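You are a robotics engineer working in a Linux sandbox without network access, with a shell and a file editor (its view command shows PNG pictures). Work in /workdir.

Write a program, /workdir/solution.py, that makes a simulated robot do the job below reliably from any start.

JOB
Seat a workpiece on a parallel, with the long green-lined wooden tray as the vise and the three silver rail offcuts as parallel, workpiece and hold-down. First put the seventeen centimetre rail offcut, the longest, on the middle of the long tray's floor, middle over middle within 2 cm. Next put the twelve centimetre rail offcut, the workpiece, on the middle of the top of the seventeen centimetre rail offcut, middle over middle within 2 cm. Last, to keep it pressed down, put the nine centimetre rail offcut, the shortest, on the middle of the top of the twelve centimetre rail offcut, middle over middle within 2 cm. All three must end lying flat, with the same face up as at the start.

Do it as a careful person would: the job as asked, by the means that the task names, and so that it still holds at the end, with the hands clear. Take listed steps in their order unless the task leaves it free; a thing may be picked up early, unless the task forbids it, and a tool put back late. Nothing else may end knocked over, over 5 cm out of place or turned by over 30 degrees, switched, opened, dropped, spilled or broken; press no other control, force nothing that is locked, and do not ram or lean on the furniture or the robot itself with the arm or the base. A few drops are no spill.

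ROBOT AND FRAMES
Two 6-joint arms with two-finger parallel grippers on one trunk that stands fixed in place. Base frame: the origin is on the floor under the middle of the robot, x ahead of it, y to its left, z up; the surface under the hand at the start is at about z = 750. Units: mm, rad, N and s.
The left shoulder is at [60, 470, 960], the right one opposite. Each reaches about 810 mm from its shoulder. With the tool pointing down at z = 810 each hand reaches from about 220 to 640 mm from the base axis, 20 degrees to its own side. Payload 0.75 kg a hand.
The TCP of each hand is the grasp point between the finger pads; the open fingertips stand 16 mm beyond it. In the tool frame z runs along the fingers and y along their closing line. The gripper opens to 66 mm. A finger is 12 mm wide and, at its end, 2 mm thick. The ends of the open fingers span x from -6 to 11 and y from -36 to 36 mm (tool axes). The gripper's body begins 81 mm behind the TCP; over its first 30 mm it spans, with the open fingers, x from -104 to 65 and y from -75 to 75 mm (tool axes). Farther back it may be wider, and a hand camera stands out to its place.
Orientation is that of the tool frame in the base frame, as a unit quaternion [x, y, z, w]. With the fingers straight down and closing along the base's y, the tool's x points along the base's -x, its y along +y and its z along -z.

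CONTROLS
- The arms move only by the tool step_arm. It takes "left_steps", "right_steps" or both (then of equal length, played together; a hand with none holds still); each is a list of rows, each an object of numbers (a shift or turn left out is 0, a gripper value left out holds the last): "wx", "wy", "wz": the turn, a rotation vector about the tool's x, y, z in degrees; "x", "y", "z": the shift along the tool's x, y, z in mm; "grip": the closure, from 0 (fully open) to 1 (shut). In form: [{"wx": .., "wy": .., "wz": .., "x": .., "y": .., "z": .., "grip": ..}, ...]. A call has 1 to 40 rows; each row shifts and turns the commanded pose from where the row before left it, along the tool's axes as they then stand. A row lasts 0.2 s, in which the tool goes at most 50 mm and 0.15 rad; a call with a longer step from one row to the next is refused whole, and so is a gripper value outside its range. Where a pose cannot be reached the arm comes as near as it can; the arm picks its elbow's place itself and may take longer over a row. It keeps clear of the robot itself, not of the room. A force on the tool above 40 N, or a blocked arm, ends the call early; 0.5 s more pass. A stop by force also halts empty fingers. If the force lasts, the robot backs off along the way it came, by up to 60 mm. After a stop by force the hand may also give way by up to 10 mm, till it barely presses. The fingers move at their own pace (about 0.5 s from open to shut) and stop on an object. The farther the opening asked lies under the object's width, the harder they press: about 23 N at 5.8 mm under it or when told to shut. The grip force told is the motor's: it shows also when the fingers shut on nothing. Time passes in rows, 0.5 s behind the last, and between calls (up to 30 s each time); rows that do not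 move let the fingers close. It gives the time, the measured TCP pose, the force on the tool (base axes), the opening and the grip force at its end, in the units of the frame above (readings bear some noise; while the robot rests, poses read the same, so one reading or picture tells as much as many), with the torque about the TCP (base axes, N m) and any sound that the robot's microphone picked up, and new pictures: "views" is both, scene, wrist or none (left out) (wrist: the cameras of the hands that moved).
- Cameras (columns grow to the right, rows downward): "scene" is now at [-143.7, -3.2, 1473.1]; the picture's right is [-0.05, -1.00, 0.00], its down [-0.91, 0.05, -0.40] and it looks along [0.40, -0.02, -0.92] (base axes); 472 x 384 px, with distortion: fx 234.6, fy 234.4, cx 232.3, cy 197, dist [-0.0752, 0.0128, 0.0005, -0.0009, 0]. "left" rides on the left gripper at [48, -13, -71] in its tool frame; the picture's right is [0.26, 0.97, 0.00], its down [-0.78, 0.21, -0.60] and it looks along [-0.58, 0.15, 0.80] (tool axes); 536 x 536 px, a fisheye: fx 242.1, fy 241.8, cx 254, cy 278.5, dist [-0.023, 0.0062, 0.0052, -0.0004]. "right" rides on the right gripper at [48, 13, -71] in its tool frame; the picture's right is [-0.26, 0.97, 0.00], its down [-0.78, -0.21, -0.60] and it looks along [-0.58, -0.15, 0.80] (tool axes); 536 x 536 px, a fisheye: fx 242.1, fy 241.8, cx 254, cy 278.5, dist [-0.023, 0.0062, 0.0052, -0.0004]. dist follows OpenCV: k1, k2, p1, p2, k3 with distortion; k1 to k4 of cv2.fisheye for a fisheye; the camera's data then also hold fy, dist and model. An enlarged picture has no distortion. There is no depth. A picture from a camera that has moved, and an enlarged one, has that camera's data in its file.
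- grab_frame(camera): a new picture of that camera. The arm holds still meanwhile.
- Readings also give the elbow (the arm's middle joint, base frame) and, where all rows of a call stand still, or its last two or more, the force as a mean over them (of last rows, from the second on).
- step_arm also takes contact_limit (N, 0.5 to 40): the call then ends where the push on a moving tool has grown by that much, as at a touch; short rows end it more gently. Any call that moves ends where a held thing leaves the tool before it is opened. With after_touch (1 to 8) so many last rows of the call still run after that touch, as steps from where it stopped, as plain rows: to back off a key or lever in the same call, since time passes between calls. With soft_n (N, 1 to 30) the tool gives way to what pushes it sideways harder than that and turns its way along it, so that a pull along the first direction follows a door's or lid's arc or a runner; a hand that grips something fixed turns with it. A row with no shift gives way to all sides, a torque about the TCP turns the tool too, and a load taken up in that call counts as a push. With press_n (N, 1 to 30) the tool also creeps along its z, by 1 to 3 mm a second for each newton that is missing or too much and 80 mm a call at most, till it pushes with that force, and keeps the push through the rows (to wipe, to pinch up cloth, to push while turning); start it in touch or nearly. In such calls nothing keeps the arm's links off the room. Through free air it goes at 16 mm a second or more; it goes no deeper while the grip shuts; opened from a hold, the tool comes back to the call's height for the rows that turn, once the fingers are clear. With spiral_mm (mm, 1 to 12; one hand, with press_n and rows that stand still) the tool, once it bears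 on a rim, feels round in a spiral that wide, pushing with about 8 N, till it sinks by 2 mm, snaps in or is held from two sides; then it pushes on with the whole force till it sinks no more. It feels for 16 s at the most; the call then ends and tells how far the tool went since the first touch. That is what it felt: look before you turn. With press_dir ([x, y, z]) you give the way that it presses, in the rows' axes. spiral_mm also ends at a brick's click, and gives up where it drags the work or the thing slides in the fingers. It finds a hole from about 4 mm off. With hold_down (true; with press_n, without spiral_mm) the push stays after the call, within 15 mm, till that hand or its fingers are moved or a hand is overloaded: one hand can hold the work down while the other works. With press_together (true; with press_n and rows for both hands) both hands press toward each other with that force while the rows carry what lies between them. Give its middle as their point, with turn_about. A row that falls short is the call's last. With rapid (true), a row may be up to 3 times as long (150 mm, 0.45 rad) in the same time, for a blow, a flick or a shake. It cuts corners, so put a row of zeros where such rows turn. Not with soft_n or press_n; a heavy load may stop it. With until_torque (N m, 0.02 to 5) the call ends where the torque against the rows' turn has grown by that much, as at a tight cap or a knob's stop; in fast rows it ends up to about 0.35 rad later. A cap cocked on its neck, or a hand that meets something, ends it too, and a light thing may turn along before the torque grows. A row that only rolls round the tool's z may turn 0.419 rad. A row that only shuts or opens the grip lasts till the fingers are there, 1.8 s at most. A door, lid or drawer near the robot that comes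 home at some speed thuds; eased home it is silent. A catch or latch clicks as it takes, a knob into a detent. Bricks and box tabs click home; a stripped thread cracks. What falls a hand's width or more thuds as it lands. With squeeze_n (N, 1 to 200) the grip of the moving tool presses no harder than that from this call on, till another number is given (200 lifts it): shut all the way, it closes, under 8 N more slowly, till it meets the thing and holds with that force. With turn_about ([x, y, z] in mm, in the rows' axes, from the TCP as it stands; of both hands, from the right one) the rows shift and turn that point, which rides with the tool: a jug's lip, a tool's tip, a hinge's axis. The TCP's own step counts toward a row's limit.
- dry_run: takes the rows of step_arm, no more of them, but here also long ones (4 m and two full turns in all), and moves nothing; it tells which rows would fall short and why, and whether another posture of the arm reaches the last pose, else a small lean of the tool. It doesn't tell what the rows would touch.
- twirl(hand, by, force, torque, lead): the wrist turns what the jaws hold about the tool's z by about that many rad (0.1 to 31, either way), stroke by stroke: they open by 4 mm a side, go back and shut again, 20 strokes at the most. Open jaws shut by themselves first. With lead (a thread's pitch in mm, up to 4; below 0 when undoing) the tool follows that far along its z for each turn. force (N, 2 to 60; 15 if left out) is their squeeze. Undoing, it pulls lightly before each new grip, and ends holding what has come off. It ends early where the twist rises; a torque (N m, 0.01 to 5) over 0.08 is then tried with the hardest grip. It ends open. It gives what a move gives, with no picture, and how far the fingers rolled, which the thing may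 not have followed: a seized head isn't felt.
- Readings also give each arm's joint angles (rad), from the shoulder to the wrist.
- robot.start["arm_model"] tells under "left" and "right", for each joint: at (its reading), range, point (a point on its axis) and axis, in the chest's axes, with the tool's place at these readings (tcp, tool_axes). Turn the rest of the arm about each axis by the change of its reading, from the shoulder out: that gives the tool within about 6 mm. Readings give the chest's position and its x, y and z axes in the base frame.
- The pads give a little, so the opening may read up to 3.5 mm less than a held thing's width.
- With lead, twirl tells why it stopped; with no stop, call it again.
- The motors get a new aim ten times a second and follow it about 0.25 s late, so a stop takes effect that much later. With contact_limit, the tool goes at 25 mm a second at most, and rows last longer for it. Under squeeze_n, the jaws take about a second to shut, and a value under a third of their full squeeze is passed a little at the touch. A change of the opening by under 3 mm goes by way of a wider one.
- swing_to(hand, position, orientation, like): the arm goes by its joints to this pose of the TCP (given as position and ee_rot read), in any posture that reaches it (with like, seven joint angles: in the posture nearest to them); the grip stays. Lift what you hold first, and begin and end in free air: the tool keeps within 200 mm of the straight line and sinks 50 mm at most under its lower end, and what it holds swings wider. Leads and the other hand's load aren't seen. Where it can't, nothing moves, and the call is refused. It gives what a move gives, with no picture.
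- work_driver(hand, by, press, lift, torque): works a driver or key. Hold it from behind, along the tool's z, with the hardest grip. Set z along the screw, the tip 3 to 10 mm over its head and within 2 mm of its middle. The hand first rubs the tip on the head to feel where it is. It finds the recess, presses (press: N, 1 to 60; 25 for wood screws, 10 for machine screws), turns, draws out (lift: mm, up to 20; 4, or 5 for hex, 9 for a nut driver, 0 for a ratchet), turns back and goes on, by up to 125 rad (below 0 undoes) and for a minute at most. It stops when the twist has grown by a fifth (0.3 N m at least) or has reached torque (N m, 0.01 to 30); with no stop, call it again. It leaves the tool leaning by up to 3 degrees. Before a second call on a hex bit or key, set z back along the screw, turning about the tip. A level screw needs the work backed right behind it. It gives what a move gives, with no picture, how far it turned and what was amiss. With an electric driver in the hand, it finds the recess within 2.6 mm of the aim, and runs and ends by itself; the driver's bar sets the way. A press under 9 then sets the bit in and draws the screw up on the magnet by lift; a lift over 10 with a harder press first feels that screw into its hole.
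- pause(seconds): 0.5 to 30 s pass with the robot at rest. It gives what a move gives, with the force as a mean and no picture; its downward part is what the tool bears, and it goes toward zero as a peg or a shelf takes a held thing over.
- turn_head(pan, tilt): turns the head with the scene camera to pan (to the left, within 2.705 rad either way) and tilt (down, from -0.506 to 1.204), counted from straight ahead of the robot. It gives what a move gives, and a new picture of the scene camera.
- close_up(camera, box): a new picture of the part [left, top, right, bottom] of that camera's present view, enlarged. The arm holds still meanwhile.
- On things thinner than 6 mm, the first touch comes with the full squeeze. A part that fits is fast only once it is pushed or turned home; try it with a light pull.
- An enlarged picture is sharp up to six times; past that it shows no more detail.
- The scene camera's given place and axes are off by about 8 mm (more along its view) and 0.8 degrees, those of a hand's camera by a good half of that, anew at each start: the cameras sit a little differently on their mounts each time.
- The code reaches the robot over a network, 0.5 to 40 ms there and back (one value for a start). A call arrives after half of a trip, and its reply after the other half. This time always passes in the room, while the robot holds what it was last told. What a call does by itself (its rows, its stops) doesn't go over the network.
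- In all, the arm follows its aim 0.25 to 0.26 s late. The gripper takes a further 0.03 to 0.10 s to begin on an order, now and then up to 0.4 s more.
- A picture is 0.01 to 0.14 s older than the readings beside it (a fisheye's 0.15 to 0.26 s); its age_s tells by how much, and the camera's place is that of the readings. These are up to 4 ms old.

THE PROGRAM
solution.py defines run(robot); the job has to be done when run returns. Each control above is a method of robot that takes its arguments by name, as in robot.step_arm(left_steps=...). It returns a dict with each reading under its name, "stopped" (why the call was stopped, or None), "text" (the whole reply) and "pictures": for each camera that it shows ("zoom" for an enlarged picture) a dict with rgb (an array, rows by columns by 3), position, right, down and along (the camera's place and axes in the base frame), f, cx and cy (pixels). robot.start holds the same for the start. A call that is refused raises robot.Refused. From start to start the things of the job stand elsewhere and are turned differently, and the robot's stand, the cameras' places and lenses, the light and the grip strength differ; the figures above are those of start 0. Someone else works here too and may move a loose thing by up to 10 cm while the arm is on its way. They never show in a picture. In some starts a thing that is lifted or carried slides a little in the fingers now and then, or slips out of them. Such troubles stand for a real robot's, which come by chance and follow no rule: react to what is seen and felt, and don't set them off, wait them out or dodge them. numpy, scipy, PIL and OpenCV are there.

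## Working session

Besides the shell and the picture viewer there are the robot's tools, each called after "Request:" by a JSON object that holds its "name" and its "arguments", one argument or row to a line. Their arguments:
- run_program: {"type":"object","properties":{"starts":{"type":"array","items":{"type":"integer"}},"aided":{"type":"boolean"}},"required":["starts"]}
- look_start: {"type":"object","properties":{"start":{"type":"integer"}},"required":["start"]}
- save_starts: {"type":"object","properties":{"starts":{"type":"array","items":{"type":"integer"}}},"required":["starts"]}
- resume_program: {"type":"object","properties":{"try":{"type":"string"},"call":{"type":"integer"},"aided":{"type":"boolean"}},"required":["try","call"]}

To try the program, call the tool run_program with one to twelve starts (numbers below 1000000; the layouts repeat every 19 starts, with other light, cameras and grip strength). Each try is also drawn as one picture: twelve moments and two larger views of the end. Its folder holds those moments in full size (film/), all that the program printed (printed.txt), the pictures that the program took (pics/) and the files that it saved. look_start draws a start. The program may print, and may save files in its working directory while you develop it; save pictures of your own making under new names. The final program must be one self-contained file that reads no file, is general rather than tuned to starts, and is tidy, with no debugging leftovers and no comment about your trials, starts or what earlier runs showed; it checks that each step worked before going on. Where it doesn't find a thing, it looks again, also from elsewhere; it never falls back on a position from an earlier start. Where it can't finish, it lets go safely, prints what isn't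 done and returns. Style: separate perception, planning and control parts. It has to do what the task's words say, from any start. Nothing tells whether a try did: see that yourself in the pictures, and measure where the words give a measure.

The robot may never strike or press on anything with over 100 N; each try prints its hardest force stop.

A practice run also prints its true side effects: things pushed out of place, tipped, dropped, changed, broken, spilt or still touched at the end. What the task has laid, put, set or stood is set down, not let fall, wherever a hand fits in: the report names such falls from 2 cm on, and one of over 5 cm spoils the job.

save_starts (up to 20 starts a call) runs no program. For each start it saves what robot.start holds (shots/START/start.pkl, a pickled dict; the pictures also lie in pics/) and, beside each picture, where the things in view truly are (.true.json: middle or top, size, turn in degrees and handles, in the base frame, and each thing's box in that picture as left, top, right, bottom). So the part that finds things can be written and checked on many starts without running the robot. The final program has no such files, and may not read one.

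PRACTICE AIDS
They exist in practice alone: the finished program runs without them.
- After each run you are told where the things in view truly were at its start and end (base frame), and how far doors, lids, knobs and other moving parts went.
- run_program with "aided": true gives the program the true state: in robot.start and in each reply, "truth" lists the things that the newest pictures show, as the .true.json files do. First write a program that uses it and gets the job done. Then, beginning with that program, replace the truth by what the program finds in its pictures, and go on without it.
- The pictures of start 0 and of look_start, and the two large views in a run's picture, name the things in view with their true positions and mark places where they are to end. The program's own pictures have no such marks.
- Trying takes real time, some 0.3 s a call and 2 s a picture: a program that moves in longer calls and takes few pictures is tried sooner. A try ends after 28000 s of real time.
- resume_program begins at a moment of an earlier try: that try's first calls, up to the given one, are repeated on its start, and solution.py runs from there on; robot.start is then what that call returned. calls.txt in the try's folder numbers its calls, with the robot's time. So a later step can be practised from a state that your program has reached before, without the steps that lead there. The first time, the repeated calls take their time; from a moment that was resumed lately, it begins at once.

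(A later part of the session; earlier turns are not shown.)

```bash
cd /workdir; cat dev/build.sh; wc -l dev/p*.py dev/harness.py dev/drop.py; cat dev/p0_head.py dev/p2_plan.py
```

```text
#!/bin/bash
cd /workdir
cat dev/p0_head.py dev/p1_perc.py dev/p2_plan.py dev/p3_ctrl.py > solution.py
for extra in "$@"; do cat dev/$extra.py >> solution.py; done
python -m py_compile solution.py && wc -l solution.py
  109 dev/p0_head.py
  448 dev/p1_perc.py
  237 dev/p2_plan.py
  653 dev/p3_ctrl.py
    8 dev/pa.py
    5 dev/pb.py
   24 dev/probe1.py
   97 dev/harness.py
   21 dev/drop.py
 1602 total
"""Seat a workpiece on a parallel: stack three rail offcuts in the middle of the long tray.

The head camera finds the tray and the rails roughly. The hand cameras then fit models of
them to the edges in their pictures and guide each grasp and each set-down.

Lengths are mm and angles rad. A pose is a 4x4 matrix. A rail's frame lies in its middle and
the tray's in the middle of its floor, each with x along its length and z up.
"""
from dataclasses import dataclass, replace
from itertools import islice, product

import cv2
import numpy as np
from scipy.ndimage import gaussian_filter1d, maximum_filter1d
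from scipy.optimize import least_squares
from scipy.spatial.transform import Rotation

LENGTHS = (170, 120, 90)            # the rails, from the bottom of the stack up
SIDE = 25.0                         # a rail's width and height
HALF = SIDE / 2
SLOT = 3.6                          # half the width of the slot in each face of a rail
TABLE_Z = 750.0
FLOOR_Z = 755.0                     # the tray's floor
FLOOR_HALF = (117.0, 57.0)
TRAY_HALF = (125.0, 65.0)
RIM = 11.0                          # the rim's height over the floor
JAW_MAX = 66.0
DEG = np.pi / 180
FLIP = np.diag([-1.0, -1.0, 1.0, 1.0])   # a rail or the tray, end for end


class Trouble(Exception):
    """A step did not work; the text tells what was seen or felt."""


# ----------------------------------------------------------------------------- geometry

def make_pose(position=(0, 0, 0), turn=(0, 0, 0)):
    """The pose of a position and a rotation vector."""
    pose = np.eye(4)
    pose[:3, :3] = cv2.Rodrigues(np.array(turn, float))[0]
    pose[:3, 3] = position
    return pose


def level_pose(position, heading):
    return make_pose(position, (0, 0, heading))


def inverse(pose):
    result = np.eye(4)
    result[:3, :3] = pose[:3, :3].T
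    result[:3, 3] = -pose[:3, :3].T @ pose[:3, 3]
    return result


def carry(pose, points):
    """Points given in the frame of the pose, in the outer frame."""
    return np.asarray(points, float) @ pose[:3, :3].T + pose[:3, 3]


def raised(pose, height):
    return make_pose((0, 0, height)) @ pose


def heading_of(pose):
    return np.arctan2(pose[1, 0], pose[0, 0])


def tilt_of(pose):
    return np.arccos(np.clip(pose[2, 2], -1, 1))


def levelled(pose):
    return level_pose(pose[:3, 3], heading_of(pose))


def aligned(pose, other):
    """The pose or its end-for-end twin, whichever points more like the other pose."""
    return pose if pose[:3, 0] @ other[:3, 0] >= 0 else pose @ FLIP


def turn_between(start, goal):
    """The rotation vector, in the outer frame, that turns start into goal."""
    return Rotation.from_matrix(goal[:3, :3] @ start[:3, :3].T).as_rotvec()


def distance(one, other):
    """The horizontal distance of two poses."""
    return float(np.hypot(*(one[:2, 3] - other[:2, 3])))


def straight_path(start, goal, step, turn_step):
    """Evenly spaced poses after start, up to and with goal."""
    shift, turn = goal[:3, 3] - start[:3, 3], turn_between(start, goal)
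    count = max(1, int(np.ceil(max(np.linalg.norm(shift) / step,
                                   np.linalg.norm(turn) / turn_step))))
    path = []
    for part in np.arange(1, count + 1) / count:
        pose = make_pose(turn=turn * part) @ start
        pose[:3, 3] = start[:3, 3] + shift * part
        path.append(pose)
    return path


def grid(*axes):
    """All combinations of the values, one in each row."""
    return np.array(list(product(*axes)), float)



# ----------------------------------------------------------------------------- planning

PAD = np.array([3.0, 0.0, 6.0])     # the middle of the pads' contact, in the tool frame
DOWN = np.diag([-1.0, 1.0, -1.0, 1.0])   # fingers down, camera looking ahead along x
SHOULDER, ELBOW, WRIST = 1, 2, 4    # places in the list of an arm's six joints
ROOM, LEAST_ROOM = 0.095, 0.06      # that a plan leaves to the joints' stops
PITCHES = np.array([0, 5, 10, 15, 20, 25, 30, -5, -10]) * DEG
LEANS = np.arange(0, 31, 5) * DEG
APPROACH = 110.0                    # the hand comes and goes along its fingers for so long
CARRY_GAP = 22.0                    # between a carried rail and the top of the stack
HOVER_GAP = 11.0                    # under a rail that is being lined up with its seat
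LOWEST_CARRY = TABLE_Z + 42 + HALF  # clears the small things on the table
SPOT_GAP = 40.0                     # from the tray's wall to a rail that is laid aside


class Chain:
    """An arm's kinematics, from the model that the robot gives."""

    def __init__(self, model, chest):
        self.live = [i for i, axis in enumerate(model["axis"]) if any(axis)]
        axes = np.array(model["axis"])[self.live] @ chest[:3, :3].T
        self.axes = axes / np.linalg.norm(axes, axis=1, keepdims=True)
        self.points = carry(chest, np.array(model["point"])[self.live])
        self.rest = np.array(model["at"])[self.live]
        self.low, self.high = np.array(model["range"])[self.live].T
        turn = Rotation.from_matrix(np.array(model["tool_axes"]).T).as_rotvec()
        self.tool = chest @ make_pose(model["tcp"], turn)
        self.shoulder = self.points[SHOULDER]
        self.wrist = carry(inverse(self.tool), self.points[WRIST])
        links = np.diff(self.points[[SHOULDER, ELBOW, WRIST]], axis=0)
        self.span = np.linalg.norm(links, axis=1).sum()

    def _links(self, joints):
        links = [np.eye(4)]
        for axis, point, angle in zip(self.axes, self.points, joints - self.rest):
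            step = make_pose(turn=axis * angle)
            step[:3, 3] = point - step[:3, :3] @ point
            links.append(links[-1] @ step)
        return np.array(links[1:])

    def pose(self, joints):
        return self._links(joints)[-1] @ self.tool

    def solve(self, pose, seed):
        """The joint angles near seed that give this pose, or None."""
        if np.linalg.norm(carry(pose, self.wrist) - self.shoulder) > self.span:
            return None
        joints = np.array(seed, float)
        for _ in range(30):
            links = self._links(joints)
            now = links[-1] @ self.tool
            error = np.concatenate([pose[:3, 3] - now[:3, 3], 200 * turn_between(now, pose)])
            if np.abs(error).max() < 0.02:
                return (joints + np.pi) % (2 * np.pi) - np.pi
            axes = np.einsum("kij,kj->ki", links[:, :3, :3], self.axes)
            points = np.einsum("kij,kj->ki", links[:, :3, :3], self.points) + links[:, :3, 3]
            jacobian = np.hstack([np.cross(axes, now[:3, 3] - points), 200 * axes]).T
            step = np.linalg.lstsq(jacobian, error, rcond=1e-4)[0]
            joints += step * min(1, 0.4 / np.abs(step[:-1]).max(initial=1e-9))
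        return None

    def allows(self, joints, room):
        """Whether the joints keep this room to their stops and from being stretched out."""
        return (joints is not None and min(joints[ELBOW] - 0.3, joints[WRIST]) > 5 * room
                and (joints > self.low + room).all() and (joints < self.high - room).all())


@dataclass
class Plan:
    """How one arm moves a rail from start to goal. The hand faces along the rail's x."""
    arm: "Arm"
    start: np.ndarray
    goal: np.ndarray
    seat: np.ndarray                # where the rail belongs in the end; the goal may be a stop
    room: float                     # that the joints keep to their stops
    pitch: float                    # the fingers point ahead by this much, to reach farther
    lean: float = 0.0               # and aside at the start, to get under the robot's deck
    askew: float = 35 * DEG         # the least angle at which the rail crosses the tray's rim

    @property
    def to_seat(self):
        return distance(self.goal, self.seat) < 1

    def hand(self, rail, back=0.0):
        """The hand's pose that grips this rail's middle, or one so far back from it."""
        grip = make_pose((0, 0, 2.5 + 14 * np.tan(abs(self.lean))), (0, -self.pitch, 0))
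        return rail @ grip @ DOWN @ make_pose(-PAD - (0, 0, back))

    @property
    def taken(self):
        """The rail's pose once the fingers, which may lean, have turned it square to them."""
        return self.start @ make_pose(turn=(self.lean, 0, 0))

    def aloft(self, rail):
        """The pose over this one at which the rail is carried: low, but clear of the stack."""
        level = round((self.seat[2, 3] - FLOOR_Z - HALF) / SIDE)
        axis = np.outer(np.linspace(-0.5, 0.5, 21), (LENGTHS[level], 0, 0))
        local = np.abs(carry(inverse(self.seat) @ rail, axis))
        heights = [LOWEST_CARRY, self.start[2, 3] + CARRY_GAP]
        for below, length in enumerate(LENGTHS[:level]):
            gap = np.hypot(np.maximum(local[:, 0] - length / 2, 0), local[:, 1] / 2).min()
            over = self.seat[2, 3] - (level - below - 1) * SIDE + CARRY_GAP
            heights.append(over - max(gap - HALF, 0))
        return at_height(rail, max(heights))

    def stops(self):
        """The corners of the rail's way, up to one from which the camera sees the tray's end.

        A rail that slips and lands along an edge rolls onto another face. So it crosses the
        rim at an angle, and it comes over the stack lengthwise.
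        """
        stops = [self.goal @ make_pose((-20 - 150 * self.pitch, 0, 0))] if self.to_seat else []
        if stops and self.seat[2, 3] > FLOOR_Z + SIDE and distance(self.start, self.seat) > 40:
            stops.insert(0, self.goal @ make_pose((-TRAY_HALF[0] - 25, 0, 0)))
        stops = stops or [self.goal]
        lifted = levelled(self.taken @ make_pose((0, 0, APPROACH)))
        stops = [lifted, *across_rim(lifted, stops[0], self.seat, self.askew), *stops]
        return [self.aloft(stop) for stop in stops]

    def way(self):
        """The carried rail's poses, close together, through all the stops."""
        stops = self.stops()
        legs = (straight_path(start, goal, 18, 0.08) for start, goal in zip(stops, stops[1:]))
        return [stops[0], *(self.aloft(rail) for leg in legs for rail in leg)]

    def route(self):
        """The hand's poses, from the approach to the retreat."""
        rails = [self.taken, *self.stops(), self.aloft(self.goal), self.goal]
        return [self.hand(self.taken, APPROACH), *map(self.hand, rails),
                self.hand(self.goal, APPROACH)]

    def strain(self):
        """How awkward the arm's postures are on the route; inf if it cannot take them."""
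        postures = []
        for hand in self.route():
            postures.append(self.arm.posture(hand, postures[-1] if postures else None, self.room))
            if postures[-1] is None:
                return np.inf
        postures = np.array(postures)
        if np.abs(np.diff(postures, axis=0)).max() > 0.9 * np.pi:
            return np.inf
        roll = postures[:, -1]
        return (max(6 * self.pitch, -12 * self.pitch) + 1 / postures[:, ELBOW].min()
                + 0.15 * np.abs(roll).max() + 0.2 * np.abs(np.diff(roll)).sum())


def at_height(pose, z):
    return level_pose((*pose[:2, 3], z), heading_of(pose))


def across_rim(start, goal, tray, angle):
    """The pose, if one is needed, that turns a rail across the rim where its way leads in."""
    for pose in straight_path(start, at_height(goal, start[2, 3]), 4, 1):
        local = inverse(tray) @ pose
        inside = TRAY_HALF - np.abs(local[:2, 3])
        if inside.min() > 12:
            break
        if inside.min() > 4:
            wall = inside.argmin()
            nose_in = -np.sign(local[wall, 3] * local[wall, 1])
            lacking = angle - np.arcsin(-np.sign(local[wall, 3]) * local[wall, 0])
            turned = pose @ level_pose((0, 0, 0), nose_in * lacking)
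            return [turned] if 0 < lacking < 1.8 * angle else []
    return []


def vantage(arm, point, height):
    """A hand pose from which the camera sees this point, clear of the fingers, or None."""
    way = np.asarray(point) - arm.chain.shoulder[:2]
    facing = level_pose((*point, TABLE_Z), np.arctan2(way[1], way[0]))
    for pitch in np.arange(0, 51, 5) * DEG:
        hand = facing @ make_pose(turn=(0, -pitch, 0)) @ make_pose((38, 0, height)) @ DOWN
        if arm.posture(hand, room=ROOM) is not None:
            return hand
    return None


def transfers(arms, start, goal, seat, room=ROOM):
    """The ways, easiest first, in which these arms can carry a rail from start to goal."""
    plans = []
    for arm, first, last in product(arms, (start, start @ FLIP), (goal, goal @ FLIP)):
        pitched = (Plan(arm, first, last, seat, room, pitch) for pitch in PITCHES)
        plans += islice((plan for plan in pitched if plan.strain() < np.inf), 1)
    return sorted(plans, key=Plan.strain)


def relays(arm, arms, start, spots, seat, room):
    """The ways, easiest first, to those spots from which one of the arms can reach the seat."""
    pairs = []
    for spot in spots:
        there = transfers([arm], start, spot, seat, room)[:1]
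        pairs += product(there, transfers(arms, spot, seat, seat, room)[:1] if there else [])
    return [there for there, onward in sorted(pairs, key=lambda pair: sum(map(Plan.strain, pair)))]


def first_workable(plans, passed=0):
    """The first plan that keeps clear of the robot, leaning away from it if need be, or None.

    So many plans are passed over and come last.
    """
    plans = list(np.roll(plans[:4], -passed))
    tight = [replace(plan, askew=0.0, lean=-plan.start[0, 1] * angle,
                     pitch=max(plan.pitch - plan.start[0, 0] * angle, PITCHES.min()))
             for angle, plan in product(LEANS, plans)]
    for plan in plans + tight:
        if plan.strain() < np.inf and plan.arm.keeps_clear(plan.route()):
            return plan
    return None


def spots_around_tray():
    """Poses in the tray's frame where a rail might be laid on the table, next to a wall."""
    spots = []
    for quarter, side in product((0, 1), (0, 2)):
        wall = level_pose((0, 0, TABLE_Z + HALF - FLOOR_Z), (quarter + side) * np.pi / 2)
        slides = np.arange(-90, 91, 30) if quarter == 0 else (-30, 0, 30)
        spots += [wall @ make_pose((x, TRAY_HALF[1 - quarter] + SPOT_GAP, 0)) for x in slides]
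    return spots


def is_seated(rail, seat):
    """Whether a rail lies flat on its seat, well within the job's 2 cm and safe from tipping."""
    along, across, up = np.abs(carry(inverse(seat), rail[:3, 3]))
    return along < 13 and across < 6 and up < 7 and tilt_of(rail) < 6 * DEG


def resting(rail):
    """A measured rail, taken as level unless it clearly lies aslant."""
    return levelled(rail) if tilt_of(rail) < 6 * DEG else rail


def misalignment(rail, seat):
    """How far (mm) a rail over its seat is off across it, or in the lie of its ends."""
    local = np.abs(inverse(seat) @ rail)
    return max(local[0, 3] / 2, local[1, 3], 40 * local[1, 0], 30 * local[2, 0])
```

```bash
cd /workdir; cat dev/p3_ctrl.py
```

```text
# ------------------------------------------------------------------------------ control

APPROACH_WIDTH = 40.0               # the opening with which the fingers go down beside a rail
RELEASE_WIDTH = 54.0
SQUEEZE = 7.0                       # N; ample for a rail, and too little to flick one that slips
SAFE_Z = 885.0                      # the empty hand travels at or above this height
STILL = [{}] * 3                    # rows in which the arm comes to rest
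STEADY, SLOW = (20.0, 0.09), (8.0, 0.04)    # mm and rad in a row
PARK = (300.0, 400.0, 1030.0)       # for the left hand; out of the head camera's way
HEAD_TILES = ((410, 0), (410, -320), (410, 320))
LOOKOUTS = ((270, 0), (340, -270), (340, 270), (460, 0), (490, -270), (490, 270))
VIEWPOINTS = ((0, 0, 180), (-70, 0, 210), (0, 0, 240), (0, 55, 210), (0, -55, 210), (70, 0, 210))
SLOPES = np.array([0, -15, 15, -30, 30, -45, 45]) * DEG     # at which a fallen rail is sought
MOST_ROUNDS = 20


class Friction:
    """How far each joint's aim must lead it: an offset, and a drag in the way it moves."""
    SCATTER = np.array([2, 4, 8, 3, 5, 4]) / 1000       # of the lead, from move to move
    LEAST_MOVE = np.array([2, 3, 2, 2, 2, 2]) / 1000

    def __init__(self, chain):
        self.chain = chain
        self.values = np.array([(0, 3), (-29, 21), (-6, 8), (0, 3), (0, 3), (0, 3)]) / 1000
        doubt = np.array([(3, 3), (10, 8), (8, 5), (5, 3), (5, 3), (5, 3)]) / 1000
        self.doubt = np.array([np.diag(row ** 2) for row in doubt])

    def _terms(self, joints, way):
        """What offset and drag are multiplied by; the shoulder bears more at a long reach."""
        load = np.hypot(*(self.chain.pose(joints)[:2, 3] - self.chain.shoulder[:2])) / 500
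        terms = np.column_stack([np.ones(len(way)), way])
        terms[SHOULDER] *= load, 0.4 + 0.6 * load
        return terms

    def lead(self, joints, way):
        return (self._terms(joints, way) * self.values).sum(axis=1)

    def aims(self, joints, aim, path):
        """The aims that lead the joints along the path, and the way that each moved last."""
        reached, aim, way, aims = joints.copy(), aim.copy(), np.zeros(len(joints)), []
        for waypoint in path:
            moving = np.abs(waypoint - reached) > self.LEAST_MOVE
            way[moving] = np.sign(waypoint - reached)[moving]
            reached[moving] = waypoint[moving]
            aim[moving] = (waypoint + self.lead(waypoint, way))[moving]
            aims.append(aim.copy())
        return aims, way

    def learn(self, before, joints, aim, way):
        """A Kalman step with the lead that is left after a free move."""
        travel = np.abs(joints - before)[[SHOULDER, ELBOW]].max()
        drift = np.diag((np.array([0.008, 0.002]) * (travel + 0.12)) ** 2)
        for joint in np.flatnonzero(way):
            doubt, terms = self.doubt[joint] + drift, self._terms(joints, way)[joint]
            gain = doubt @ terms / (terms @ doubt @ terms + self.SCATTER[joint] ** 2)
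            self.values[joint] += gain * (aim[joint] - joints[joint] - terms @ self.values[joint])
            self.values[joint, 1] = max(self.values[joint, 1], 0)
            self.doubt[joint] = doubt - np.outer(gain, terms @ doubt)


class Arm:
    """One soft arm. Its poses are those of the fingers, corrected by what its camera saw."""

    def __init__(self, robot, side):
        self.robot, self.side = robot, side
        start = robot.start
        turn = Rotation.from_matrix(np.array(start["chest axes"]).T).as_rotvec()
        self.chain = Chain(start["arm_model"][side], make_pose(start["chest position"], turn))
        self.friction = Friction(self.chain)
        self.mount, self.tilt, self.rise = np.eye(4), np.eye(4), 0.0
        self.fingers_seen = False
        self.parked = False
        self.held = None            # the pose of a gripped rail, in the hand's frame
        self.way = []               # that rail's poses, from the place where it lay on
        self.falls = 0              # how often a rail has left the fingers
        self._note(start)
        self.aim = self.joints

    def _note(self, reply):
        turn = Rotation.from_quat(reply[f"{self.side}_ee_rot"]).as_rotvec()
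        self.reading = make_pose(reply[f"{self.side}_position"], turn)
        self.width = reply[f"{self.side}_width"]
        told = np.array(reply[f"{self.side}_joint angles"])[self.chain.live]
        solved = self.chain.solve(self.reading, told)
        self.joints = told if solved is None else solved

    @property
    def tool(self):
        pose = self.tilt @ self.reading
        pose[:3, 3] = self.reading[:3, 3] + (0, 0, self.rise)
        return pose

    @property
    def hand(self):
        return self.tool @ self.mount

    @property
    def rail(self):
        return self.hand @ self.held

    def posture(self, hand, seed=None, room=0.03):
        """The joint angles that put the hand there, or None."""
        tool = hand @ inverse(self.mount)
        reading = self.tilt.T @ tool
        reading[:3, 3] = tool[:3, 3] - (0, 0, self.rise)
        joints = self.chain.solve(reading, self.chain.rest if seed is None else seed)
        return joints if self.chain.allows(joints, room) else None

    def _reach(self, hand, seed=None):
        joints = self.posture(hand, seed)
        if joints is None:
            raise Trouble(f"the {self.side} arm does not reach {np.round(hand[:3, 3])}")
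        return joints

    def _straight(self, hands, pace):
        postures = [self.joints]
        for start, goal in zip([self.hand, *hands], hands):
            for waypoint in straight_path(start, goal, *pace):
                postures.append(self._reach(waypoint, postures[-1]))
        return postures[1:]

    def _swing(self, hand, step, turn_step):
        goal, way = self._reach(hand), np.linalg.norm(hand[:3, 3] - self.hand[:3, 3])
        count = 1 + int(max(way / step, np.abs(goal - self.joints).max() / turn_step))
        return list(np.linspace(self.joints, goal, count + 1)[1:])

    def _rows(self, aims, step, turn_step):
        poses = [self.chain.pose(self.aim)]
        for aim in aims:
            poses += straight_path(poses[-1], self.chain.pose(aim), step, turn_step)
        rows = []
        for before, after in zip(poses, poses[1:]):
            change = inverse(before) @ after
            values = [*change[:3, 3], *np.degrees(turn_between(np.eye(4), change))]
            rows.append(dict(zip(("x", "y", "z", "wx", "wy", "wz"), map(float, values))))
        return rows

    def _play(self, rows, views="none", **options):
        for first in range(0, len(rows), 40):
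            steps = {f"{self.side}_steps": rows[first:first + 40]}
            reply = self.robot.step_arm(views=views, **steps, **options)
            self._note(reply)
            if reply["stopped"]:
                self.aim = self.joints
                raise Trouble(f"the {self.side} arm was stopped ({reply['stopped']})")
        return reply

    def _follow(self, path, free=True):
        """Leads the joints along a path. After a free move the friction is known better."""
        before, height = self.joints, self.reading[2, 3]
        aims, way = self.friction.aims(before, self.aim, path)
        rows, self.aim, self.parked = self._rows(aims, 48, 0.145), aims[-1], False
        self._play(rows + STILL)
        wanted = self.chain.pose(path[-1])[2, 3]
        if free and wanted < min(height, self.reading[2, 3], SAFE_Z - 50) - 10:
            raise Trouble(f"something holds the {self.side} hand up")
        if free:
            self.friction.learn(before, self.joints, self.aim, way)

    def relax(self):
        """Takes the aim back to where the hand is, so that it presses on nothing."""
        aim = self.joints + self.friction.lead(self.joints, np.zeros(len(self.joints)))
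        rows, self.aim = self._rows([aim], 48, 0.145), aim
        self._play(rows + STILL)

    def miss(self, hand):
        """How far the hand is from this pose; across the fingers counts most."""
        return np.linalg.norm(carry(inverse(hand), self.hand[:3, 3]) * (0.5, 1, 0.67))

    def move(self, hand, pace, tolerance, via=()):
        """Moves the hand straight to this pose and corrects what the soft joints leave."""
        for hands in ([*via, hand], [hand], [hand]):
            self._follow(self._straight(hands, pace))
            if self.miss(hand) < tolerance:
                return
        if self.miss(hand) > tolerance + 6:
            raise Trouble(f"the {self.side} hand does not get to {np.round(hand[:3, 3])}")

    def bring(self, rail, pace, tolerance, via=()):
        """Moves the gripped rail to this pose."""
        hand = inverse(self.held)
        self.move(rail @ hand, pace, tolerance, [pose @ hand for pose in via])

    def shift(self, hand, pace):
        """Moves the hand straight to about this pose, which may begin or end in touch."""
        self._follow(self._straight([hand], pace), free=False)

    def withdraw(self, z, pace=STEADY):
        """Backs the hand off along its fingers to this height, or as far as the arm reaches."""
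        for height in np.arange(z - self.hand[2, 3], 10, -10):
            goal = self.hand @ make_pose((0, 0, height / self.hand[2, 2]))
            if self.posture(goal, self.joints) is not None:
                self.shift(goal, pace)
                return

    def travel(self, hand):
        """Takes the empty hand up and over to a high pose, by its joints."""
        self.withdraw(SAFE_Z)
        self._follow(self._swing(hand, 35, 0.1))

    def park(self):
        """Takes the hand out of the way. An absolute move, so the aim is known exactly again."""
        if self.parked:
            return
        self.withdraw(SAFE_Z + 40)
        pose = make_pose(np.array(PARK) * (1, np.sign(self.chain.shoulder[1]), 1)) @ DOWN
        aim, like = self.chain.solve(pose, self.chain.rest), np.zeros(7)
        like[self.chain.live] = aim
        self._note(self.robot.swing_to(hand=self.side, position=pose[:3, 3].tolist(),
                                       orientation=[0, 1, 0, 0], like=like.tolist()))
        self.aim, self.parked = aim, True
        self.jaws(APPROACH_WIDTH)

    def keeps_clear(self, route):
        """Whether the robot lets the hand take this route, and go a little nearer and lower."""
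        path = self._swing(route[0], 400, 1.0)
        for hand in route[1:]:
            path.append(self.posture(make_pose((-3, 0, -4)) @ hand, path[-1]))
            if path[-1] is None:
                return False
        reply = self.robot.dry_run(**{f"{self.side}_steps": self._rows(path, 1000, 2)})
        return "fall short" not in reply["text"]

    def jaws(self, width):
        if abs(width - self.width) > 2:
            self._play([{"grip": 1 - width / JAW_MAX}, {}], squeeze_n=SQUEEZE)

    def set_down(self, hand, width, depth=14):
        """Lowers the hand through this pose till the rail is borne, lets go and lifts off."""
        for height in np.arange(4, -depth - 1, -2.0):
            goal, before = raised(hand, height), self.hand[2, 3]
            self.shift(goal, (4, 0.02))
            sunk, left = before - self.hand[2, 3], self.hand[2, 3] - goal[2, 3]
            if sunk < 1 and left > (2.5 if height <= 0 else 6):
                break
        else:
            raise Trouble("nothing bears the rail where it should rest")
        self.release(width)

    def release(self, width):
        self.relax()
        self.jaws(width)
        self.held = None
        self.withdraw(self.hand[2, 3] + 30, SLOW)
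        self.withdraw(self.hand[2, 3] + 40)

    def let_go(self):
        """Frees the hand, and tells where its rail is. One still gripped goes back its way."""
        self._play(STILL)
        if self.width > SIDE - 6:
            rest, *way = self.way
            back = way[np.argmin([distance(self.rail, pose) for pose in way])::-1]
            self.shift(raised(self.hand, max(back[0][2, 3] - self.rail[2, 3], 0)), SLOW)
            self.bring(back[-1], STEADY, 3, back[:-1])
            self.bring(rest @ make_pose((0, 0, 2 * HOVER_GAP)), SLOW, 2)
            self.set_down(rest @ inverse(self.held), APPROACH_WIDTH, rest[2, 3] - TABLE_Z)
        else:
            rest, self.held = at_height(self.rail, TABLE_Z + HALF), None
            self.falls += 1
        return levelled(rest)

    def look(self):
        """A view from the hand's camera, with the fingers masked."""
        view = View(self._play([{}], views="wrist")["pictures"][self.side])
        view.pose = self.tool @ inverse(self.reading) @ view.pose
        if not self.fingers_seen and self.held is None:
            fingers = see_fingers(view, self.tool, self.width)
            if fingers is not None:
                self.mount, self.fingers_seen = inverse(self.tool) @ fingers, True
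        hide_fingers(view, self.hand, self.width)
        return view

    def true_up(self, view, tray):
        """Corrects the hand and its view so that the tray, as seen, stands level at its height."""
        to_tool = inverse(self.tool)
        self.tilt = make_pose(turn=turn_between(tray, levelled(tray))) @ self.tilt
        self.rise += FLOOR_Z - (self.tool @ to_tool @ tray)[2, 3]
        view.pose = self.tool @ to_tool @ view.pose
        return levelled(self.tool @ to_tool @ tray)


class Job:
    """What is known of the bench, and the steps that build the stack."""

    def __init__(self, robot):
        self.robot = robot
        self.arms = [Arm(robot, "left"), Arm(robot, "right")]
        self.tray = None
        self.tray_seen_by = None    # each arm sees it a few mm elsewhere
        self.level = 0              # how many rails are seated
        self.seats = [make_pose((0, 0, HALF))]      # by level, in the tray's frame
        self.stack_in_doubt = False
        self.loose = {}             # the other rails' poses, by length
        self.vacant = []            # where the head saw a rail and a hand found none
        self.attempts = [0] * len(LENGTHS)          # by level
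        self.balked = None          # the arm that found no way to move the rail that is due

    @property
    def done(self):
        return self.level == len(LENGTHS)

    @property
    def length(self):
        """The length of the rail that is due."""
        return LENGTHS[self.level]

    @property
    def falls(self):
        return sum(arm.falls for arm in self.arms)

    @property
    def detours(self):
        """How many ways of doing the due step to pass over: what fails twice is done another way."""
        return self.attempts[self.level] // 2

    def park(self):
        for arm in self.arms:
            arm.park()

    def nearest(self, point):
        """The arms, the one whose shoulder is nearer to this point first."""
        return sorted(self.arms, key=lambda arm: np.linalg.norm(arm.chain.shoulder[:2] - point))

    # -- finding things

    def hand_view(self, arm, point, height=180):
        for other in self.arms:
            if other is not arm:
                other.park()
        hand = vantage(arm, point, height)
        if hand is None:
            raise Trouble(f"the {arm.side} hand cannot look at {np.round(point)}")
        arm.travel(hand)
        return arm.look()

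    def views_around(self, arm, place):
        """Views of a place from above and then from its sides, as far as the arm reaches."""
        for x, y, height in np.roll(VIEWPOINTS, -self.detours, axis=0):
            point = carry(place, (x, y, 0))[:2]
            if vantage(arm, point, height) is not None:
                yield self.hand_view(arm, point, height)

    def head_views(self):
        """Enlarged views around each of HEAD_TILES."""
        self.park()
        whole = View(self.robot.turn_head(pan=0.0, tilt=0.95)["pictures"]["scene"])
        for x, y in HEAD_TILES:
            corners = whole.project(grid((x - 240, x + 240), (y - 240, y + 240), [TABLE_Z]))
            corners = np.clip(corners, 0, whole.light.shape[::-1])
            box = [int(value) for value in (*corners.min(axis=0), *corners.max(axis=0))]
            yield View(self.robot.close_up(camera="scene", box=box)["pictures"]["zoom"])

    def survey(self):
        """Finds the tray and the loose rails with the head, and what is missing with the hands."""
        self.loose = {}
        for point, view in zip(HEAD_TILES, self.head_views()):
            self.scan(view, point, 260)
        for point in LOOKOUTS:
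            if self.tray is None or self.length not in self.loose:
                self.scan(self.hand_view(self.nearest(point)[0], point, 240), point, 200)
        if self.tray is None:
            raise Trouble("the tray is nowhere to be seen")
        if self.length not in self.loose:
            self.stack_in_doubt, self.vacant = True, []
            raise Trouble(f"the {self.length} mm rail is nowhere to be seen")

    def free_spots(self):
        """The places next to the tray where the head sees room for the rail that is due."""
        views = list(self.head_views())
        trays = (find_tray(view, self.tray[:2, 3], 200, (10, 0.3 * DEG)) for view in views)
        tray = next((aligned(tray, self.tray) for tray in trays if tray is not None), None)
        if tray is None:
            self.tray = None
            raise Trouble("the tray is not where it was")
        return [self.tray @ spot for spot in spots_around_tray() if any(
            is_bare(view, raised(tray @ spot, -HALF), self.length / 2 + 12, SPOT_GAP - 12)
            for view in views)]

    def rails_in(self, view, middle, reach, lengths):
        """The loose rails around middle. A hand's view is also searched on the stack and aslant."""
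        tops, slopes = [TABLE_Z + SIDE + 2], SLOPES[:1]
        if view.fisheye:
            tops += [FLOOR_Z + SIDE * (n + 2) for n in range(self.level)]
            slopes = SLOPES if self.falls else slopes
        found = find_rails(view, middle, reach, tops, lengths, slopes)
        return {length: resting(pose) for length, pose in found.items()}

    def due_in(self, view, place, reach):
        """The pose of the rail that is due, if the view shows it around this place."""
        return self.rails_in(view, place[:2, 3], reach, [self.length]).get(self.length)

    def scan(self, view, middle, reach):
        if self.tray is None:
            tray = find_tray(view, middle, reach, (10, (4 if view.fisheye else 0.3) * DEG))
            if tray is not None:
                self.tray, self.tray_seen_by = at_height(tray, FLOOR_Z), None
        missing = [length for length in LENGTHS[self.level:] if length not in self.loose]
        for length, pose in self.rails_in(view, middle, reach, missing).items():
            if view.fisheye or all(distance(pose, place) > 30 for place in self.vacant):
                self.loose[length] = at_height(pose, TABLE_Z + HALF)

    def tray_in(self, view, needs_end=True):
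        """The tray's pose in a hand's view, or None."""
        slack = 8, 3 * DEG
        tray = fit_tray(view, self.tray, slack, (10, 6, 3, 2), needs_end)
        return find_tray(view, self.tray[:2, 3], 240, slack) if tray is None else tray

    def note_tray(self, arm, view, tray):
        """Takes the tray's pose from a hand's view, and corrects the hand by it."""
        if tray is None:
            self.tray = None
            raise Trouble("the tray is not where it was")
        self.tray, self.tray_seen_by = aligned(arm.true_up(view, tray), self.tray), arm

    def see_tray(self, arm, view):
        self.note_tray(arm, view, self.tray_in(view))

    def see_held(self, arm):
        """Measures how the rail sits in the fingers. Gives the view, with the rail masked."""
        view = arm.look()
        rail = track_rail(view, arm.rail, self.length, GRIPPED)
        if rail is None:
            raise Trouble("the rail does not sit in the fingers as it should")
        arm.held = inverse(arm.hand) @ rail
        hide_rail(view, rail, self.length)
        return view

    def see_loose(self, arm):
        """Takes a close look at the rail that is due, from one side or another."""
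        place = self.loose.pop(self.length)
        for view in self.views_around(arm, place):
            rail = self.due_in(view, place, 170)
            if rail is not None:
                self.loose[self.length] = rail
                return
        self.vacant.append(place)
        self.stack_in_doubt |= distance(place, self.tray) < TRAY_HALF[0]
        raise Trouble("the rail is not where it was")

    def follow_rail(self, plan, play):
        """Looks again at the rail under the hand."""
        view = plan.arm.look()
        rail = self.due_in(view, plan.start, 120)
        if rail is None:
            rail = track_rail(view, plan.start, self.length, play)
        if rail is None:
            raise Trouble("the rail is not seen under the hand")
        if distance(rail, plan.start) > 25:
            self.loose[self.length] = rail
            raise Trouble("the rail lies elsewhere now")
        plan.start = aligned(resting(rail), plan.start)

    def check_seat(self, view, level):
        """Whether the view shows the rail of this level seated; it then tops the stack."""
        seat = self.tray @ self.seats[level]
        rail = find_stacked(view, seat, LENGTHS[level])
        if rail is None or not is_seated(rail, seat):
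            return False
        above = at_height(inverse(self.tray) @ rail, self.seats[level][2, 3] + SIDE)
        self.seats[level + 1:level + 2] = [above]
        self.level, self.stack_in_doubt = level + 1, False
        return True

    def review_stack(self):
        """Looks how much of the stack stands. The doubt stays while the rail due lies on it."""
        arm = self.nearest(self.tray[:2, 3])[0]
        levels = range(min(len(self.seats), len(LENGTHS)))
        for view in islice(self.views_around(arm, self.tray), 4):
            self.see_tray(arm, view)
            if any(self.check_seat(view, level) for level in reversed(levels)):
                return
            rail = self.due_in(view, self.tray, 170)
            if rail is not None and (self.level == 0 or rail[2, 3] > FLOOR_Z + HALF + 7):
                self.loose[self.length], self.stack_in_doubt = rail, self.level > 0
                return
        self.level, self.stack_in_doubt = 0, False

    # -- the steps

    def advance(self):
        """One round of work: sorts out what a setback left unclear, and moves the rail due."""
        if any(arm.held is not None for arm in self.arms):
            self.leave()
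        if self.tray is None:
            self.survey()
        if self.stack_in_doubt:
            self.review_stack()
        if self.done:
            return
        if self.length not in self.loose:
            self.survey()
        covered = self.stack_in_doubt
        plan = self.choose_plan(aside=covered)
        spot = inverse(self.tray) @ plan.goal
        plan = self.approach(plan)
        self.grip(plan)
        self.stack_in_doubt = True
        self.lift(plan)
        if plan.to_seat:
            self.put_on_stack(plan)
        else:
            self.put_aside(plan, spot)
            self.stack_in_doubt = covered

    def choose_plan(self, aside):
        """Plans the way of the rail that is due: to its seat, or to a spot beside the tray."""
        def ends():
            start = self.loose[self.length]
            low = max(TABLE_Z + HALF - start[2, 3], 0)
            return raised(start, low), self.tray @ self.seats[self.level]

        def direct(room):
            return transfers([arm], start, seat, seat, room)

        def relayed(room):
            return relays(arm, self.arms, start, self.free_spots(), seat, room)

        start, seat = ends()
        arms = [arm for arm in self.nearest(start[:2, 3])
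                if arm is not self.balked and vantage(arm, start[:2, 3], 180) is not None]
        arms = arms or self.nearest(start[:2, 3])
        arm = next((plan.arm for plan in transfers(arms, start, seat, seat)), arms[0])
        if self.tray_seen_by is not arm:
            self.see_tray(arm, self.hand_view(arm, self.tray[:2, 3]))
        self.see_loose(arm)
        start, seat = ends()
        passed = self.detours
        self.attempts[self.level] += 1
        for room, ways in product((ROOM, LEAST_ROOM), (relayed, direct) if aside else (direct, relayed)):
            plan = first_workable(ways(room), passed)
            if plan is not None:
                self.balked = None
                return plan
        self.balked = arm
        raise Trouble(f"the {arm.side} arm has no way to move the rail")

    def steer(self, plan, back, tolerance):
        """Brings the hand, by its camera, in line with its grip on the rail and so far back."""
        for _ in range(4):
            plan.arm.move(plan.hand(plan.taken, back), STEADY, 0.75 * tolerance)
            self.follow_rail(plan, LYING)
            if plan.arm.miss(plan.hand(plan.taken, back)) < tolerance:
                return

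    def approach(self, plan):
        """Takes the hand over the rail that is due. Gives the plan, suited to what it sees."""
        del self.loose[self.length]
        plan.arm.travel(plan.hand(plan.taken, APPROACH))
        self.steer(plan, 55, 8.0)
        return first_workable([plan]) or plan

    def grip(self, plan):
        """Steers the fingers around the middle of the rail that is due, and shuts them."""
        arm = plan.arm
        self.steer(plan, 28, 2.0 - abs(plan.lean))
        arm.move(plan.hand(plan.taken), SLOW, 2.0)
        self.follow_rail(plan, GRIPPED)
        if arm.miss(plan.hand(plan.taken)) > 4.5:
            raise Trouble("the fingers are not around the rail's middle")
        arm.jaws(0)
        if not SIDE - 4 < arm.width < SIDE * (1 + abs(plan.lean)) + 4:
            width = arm.width
            arm.release(APPROACH_WIDTH)
            raise Trouble(f"the fingers shut to {width:.0f} mm, which is not the rail")

    def lift(self, plan):
        """Lifts the gripped rail a little, and checks that it sits well in the fingers."""
        arm = plan.arm
        arm.held = inverse(plan.hand(np.eye(4)))
        arm.held[[0, 2], 3] = carry(inverse(arm.hand), plan.start[:3, 3])[[0, 2]]
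        arm.way, depth = [plan.taken, *plan.way()], arm.held[2, 3]
        arm.withdraw(arm.hand[2, 3] + 20, SLOW)
        arm.bring(arm.way[1], STEADY, 5)
        if arm.width > SIDE + 2:
            raise Trouble("the rail is not square to the fingers")
        self.see_held(arm)
        if arm.held[2, 3] > depth + 10:
            raise Trouble("the rail has slid to the fingertips")

    def carry_over(self, plan, place):
        """Carries the rail over this place in the tray's frame, wherever the tray now stands."""
        arm = plan.arm
        arm.bring(arm.way[-1], STEADY, 6, arm.way[2:-1])
        view = self.see_held(arm)
        if self.tray_in(view, plan.to_seat) is None:
            arm.bring(arm.way[-1] @ make_pose((-25, 0, 10)), STEADY, 6)
            view = self.see_held(arm)
        self.note_tray(arm, view, self.tray_in(view, plan.to_seat))
        goal = aligned(self.tray @ place, plan.goal)
        arm.bring(at_height(goal, plan.aloft(plan.goal)[2, 3]), STEADY, 4)

    def put_on_stack(self, plan):
        arm, seat = plan.arm, self.seats[self.level]

        def goal():
            return aligned(self.tray @ seat, plan.goal)

        self.carry_over(plan, seat)
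        for _ in range(5):
            arm.bring(raised(goal(), HOVER_GAP), SLOW, 1.5)
            view = self.see_held(arm)
            tray = fit_tray(view, self.tray, (3, 0.7 * DEG), (10, 6, 3, 2), needs_end=False)
            self.note_tray(arm, view, tray)
            if misalignment(arm.rail, goal()) < 2:
                break
        if misalignment(arm.rail, goal()) > 4:
            raise Trouble("the rail does not come to rest over its seat")
        if self.level and is_missing(view, raised(goal(), -SIDE), LENGTHS[self.level - 1]):
            raise Trouble("the rail below has left its seat")
        arm.set_down(goal() @ inverse(arm.held), RELEASE_WIDTH)
        view = arm.look()
        self.see_tray(arm, view)
        if not self.check_seat(view, self.level):
            raise Trouble(f"the {self.length} mm rail is not on its seat")

    def put_aside(self, plan, spot):
        self.carry_over(plan, spot)
        arm, goal = plan.arm, aligned(self.tray @ spot, plan.goal)
        arm.bring(raised(goal, HOVER_GAP), SLOW, 2)
        arm.set_down(goal @ inverse(arm.held), APPROACH_WIDTH)
        self.loose[self.length] = goal

    def leave(self):
        for arm in self.arms:
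            if arm.held is not None:
                self.loose[self.length] = arm.let_go()
        self.park()


def run(robot):
    job = Job(robot)

    def attempt(step):
        try:
            step()
        except Exception as trouble:        # whatever it is, the hands must still be freed
            print(f"Setback: {trouble}.")
            return False
        return True

    for _ in range(MOST_ROUNDS):
        if not job.done and not attempt(job.advance):
            attempt(job.leave)
    if not any(attempt(job.leave) for _ in range(3)):
        print("Not done: the hands could not be taken clear.")
    for length in LENGTHS[job.level:]:
        print(f"Not done: the {length} mm rail is not seated.")
    if job.done:
        print("The three rails are stacked in the middle of the tray.")
    if job.falls:
        print("Not confirmed: that a rail which fell has the same face up; its faces look alike.")
```

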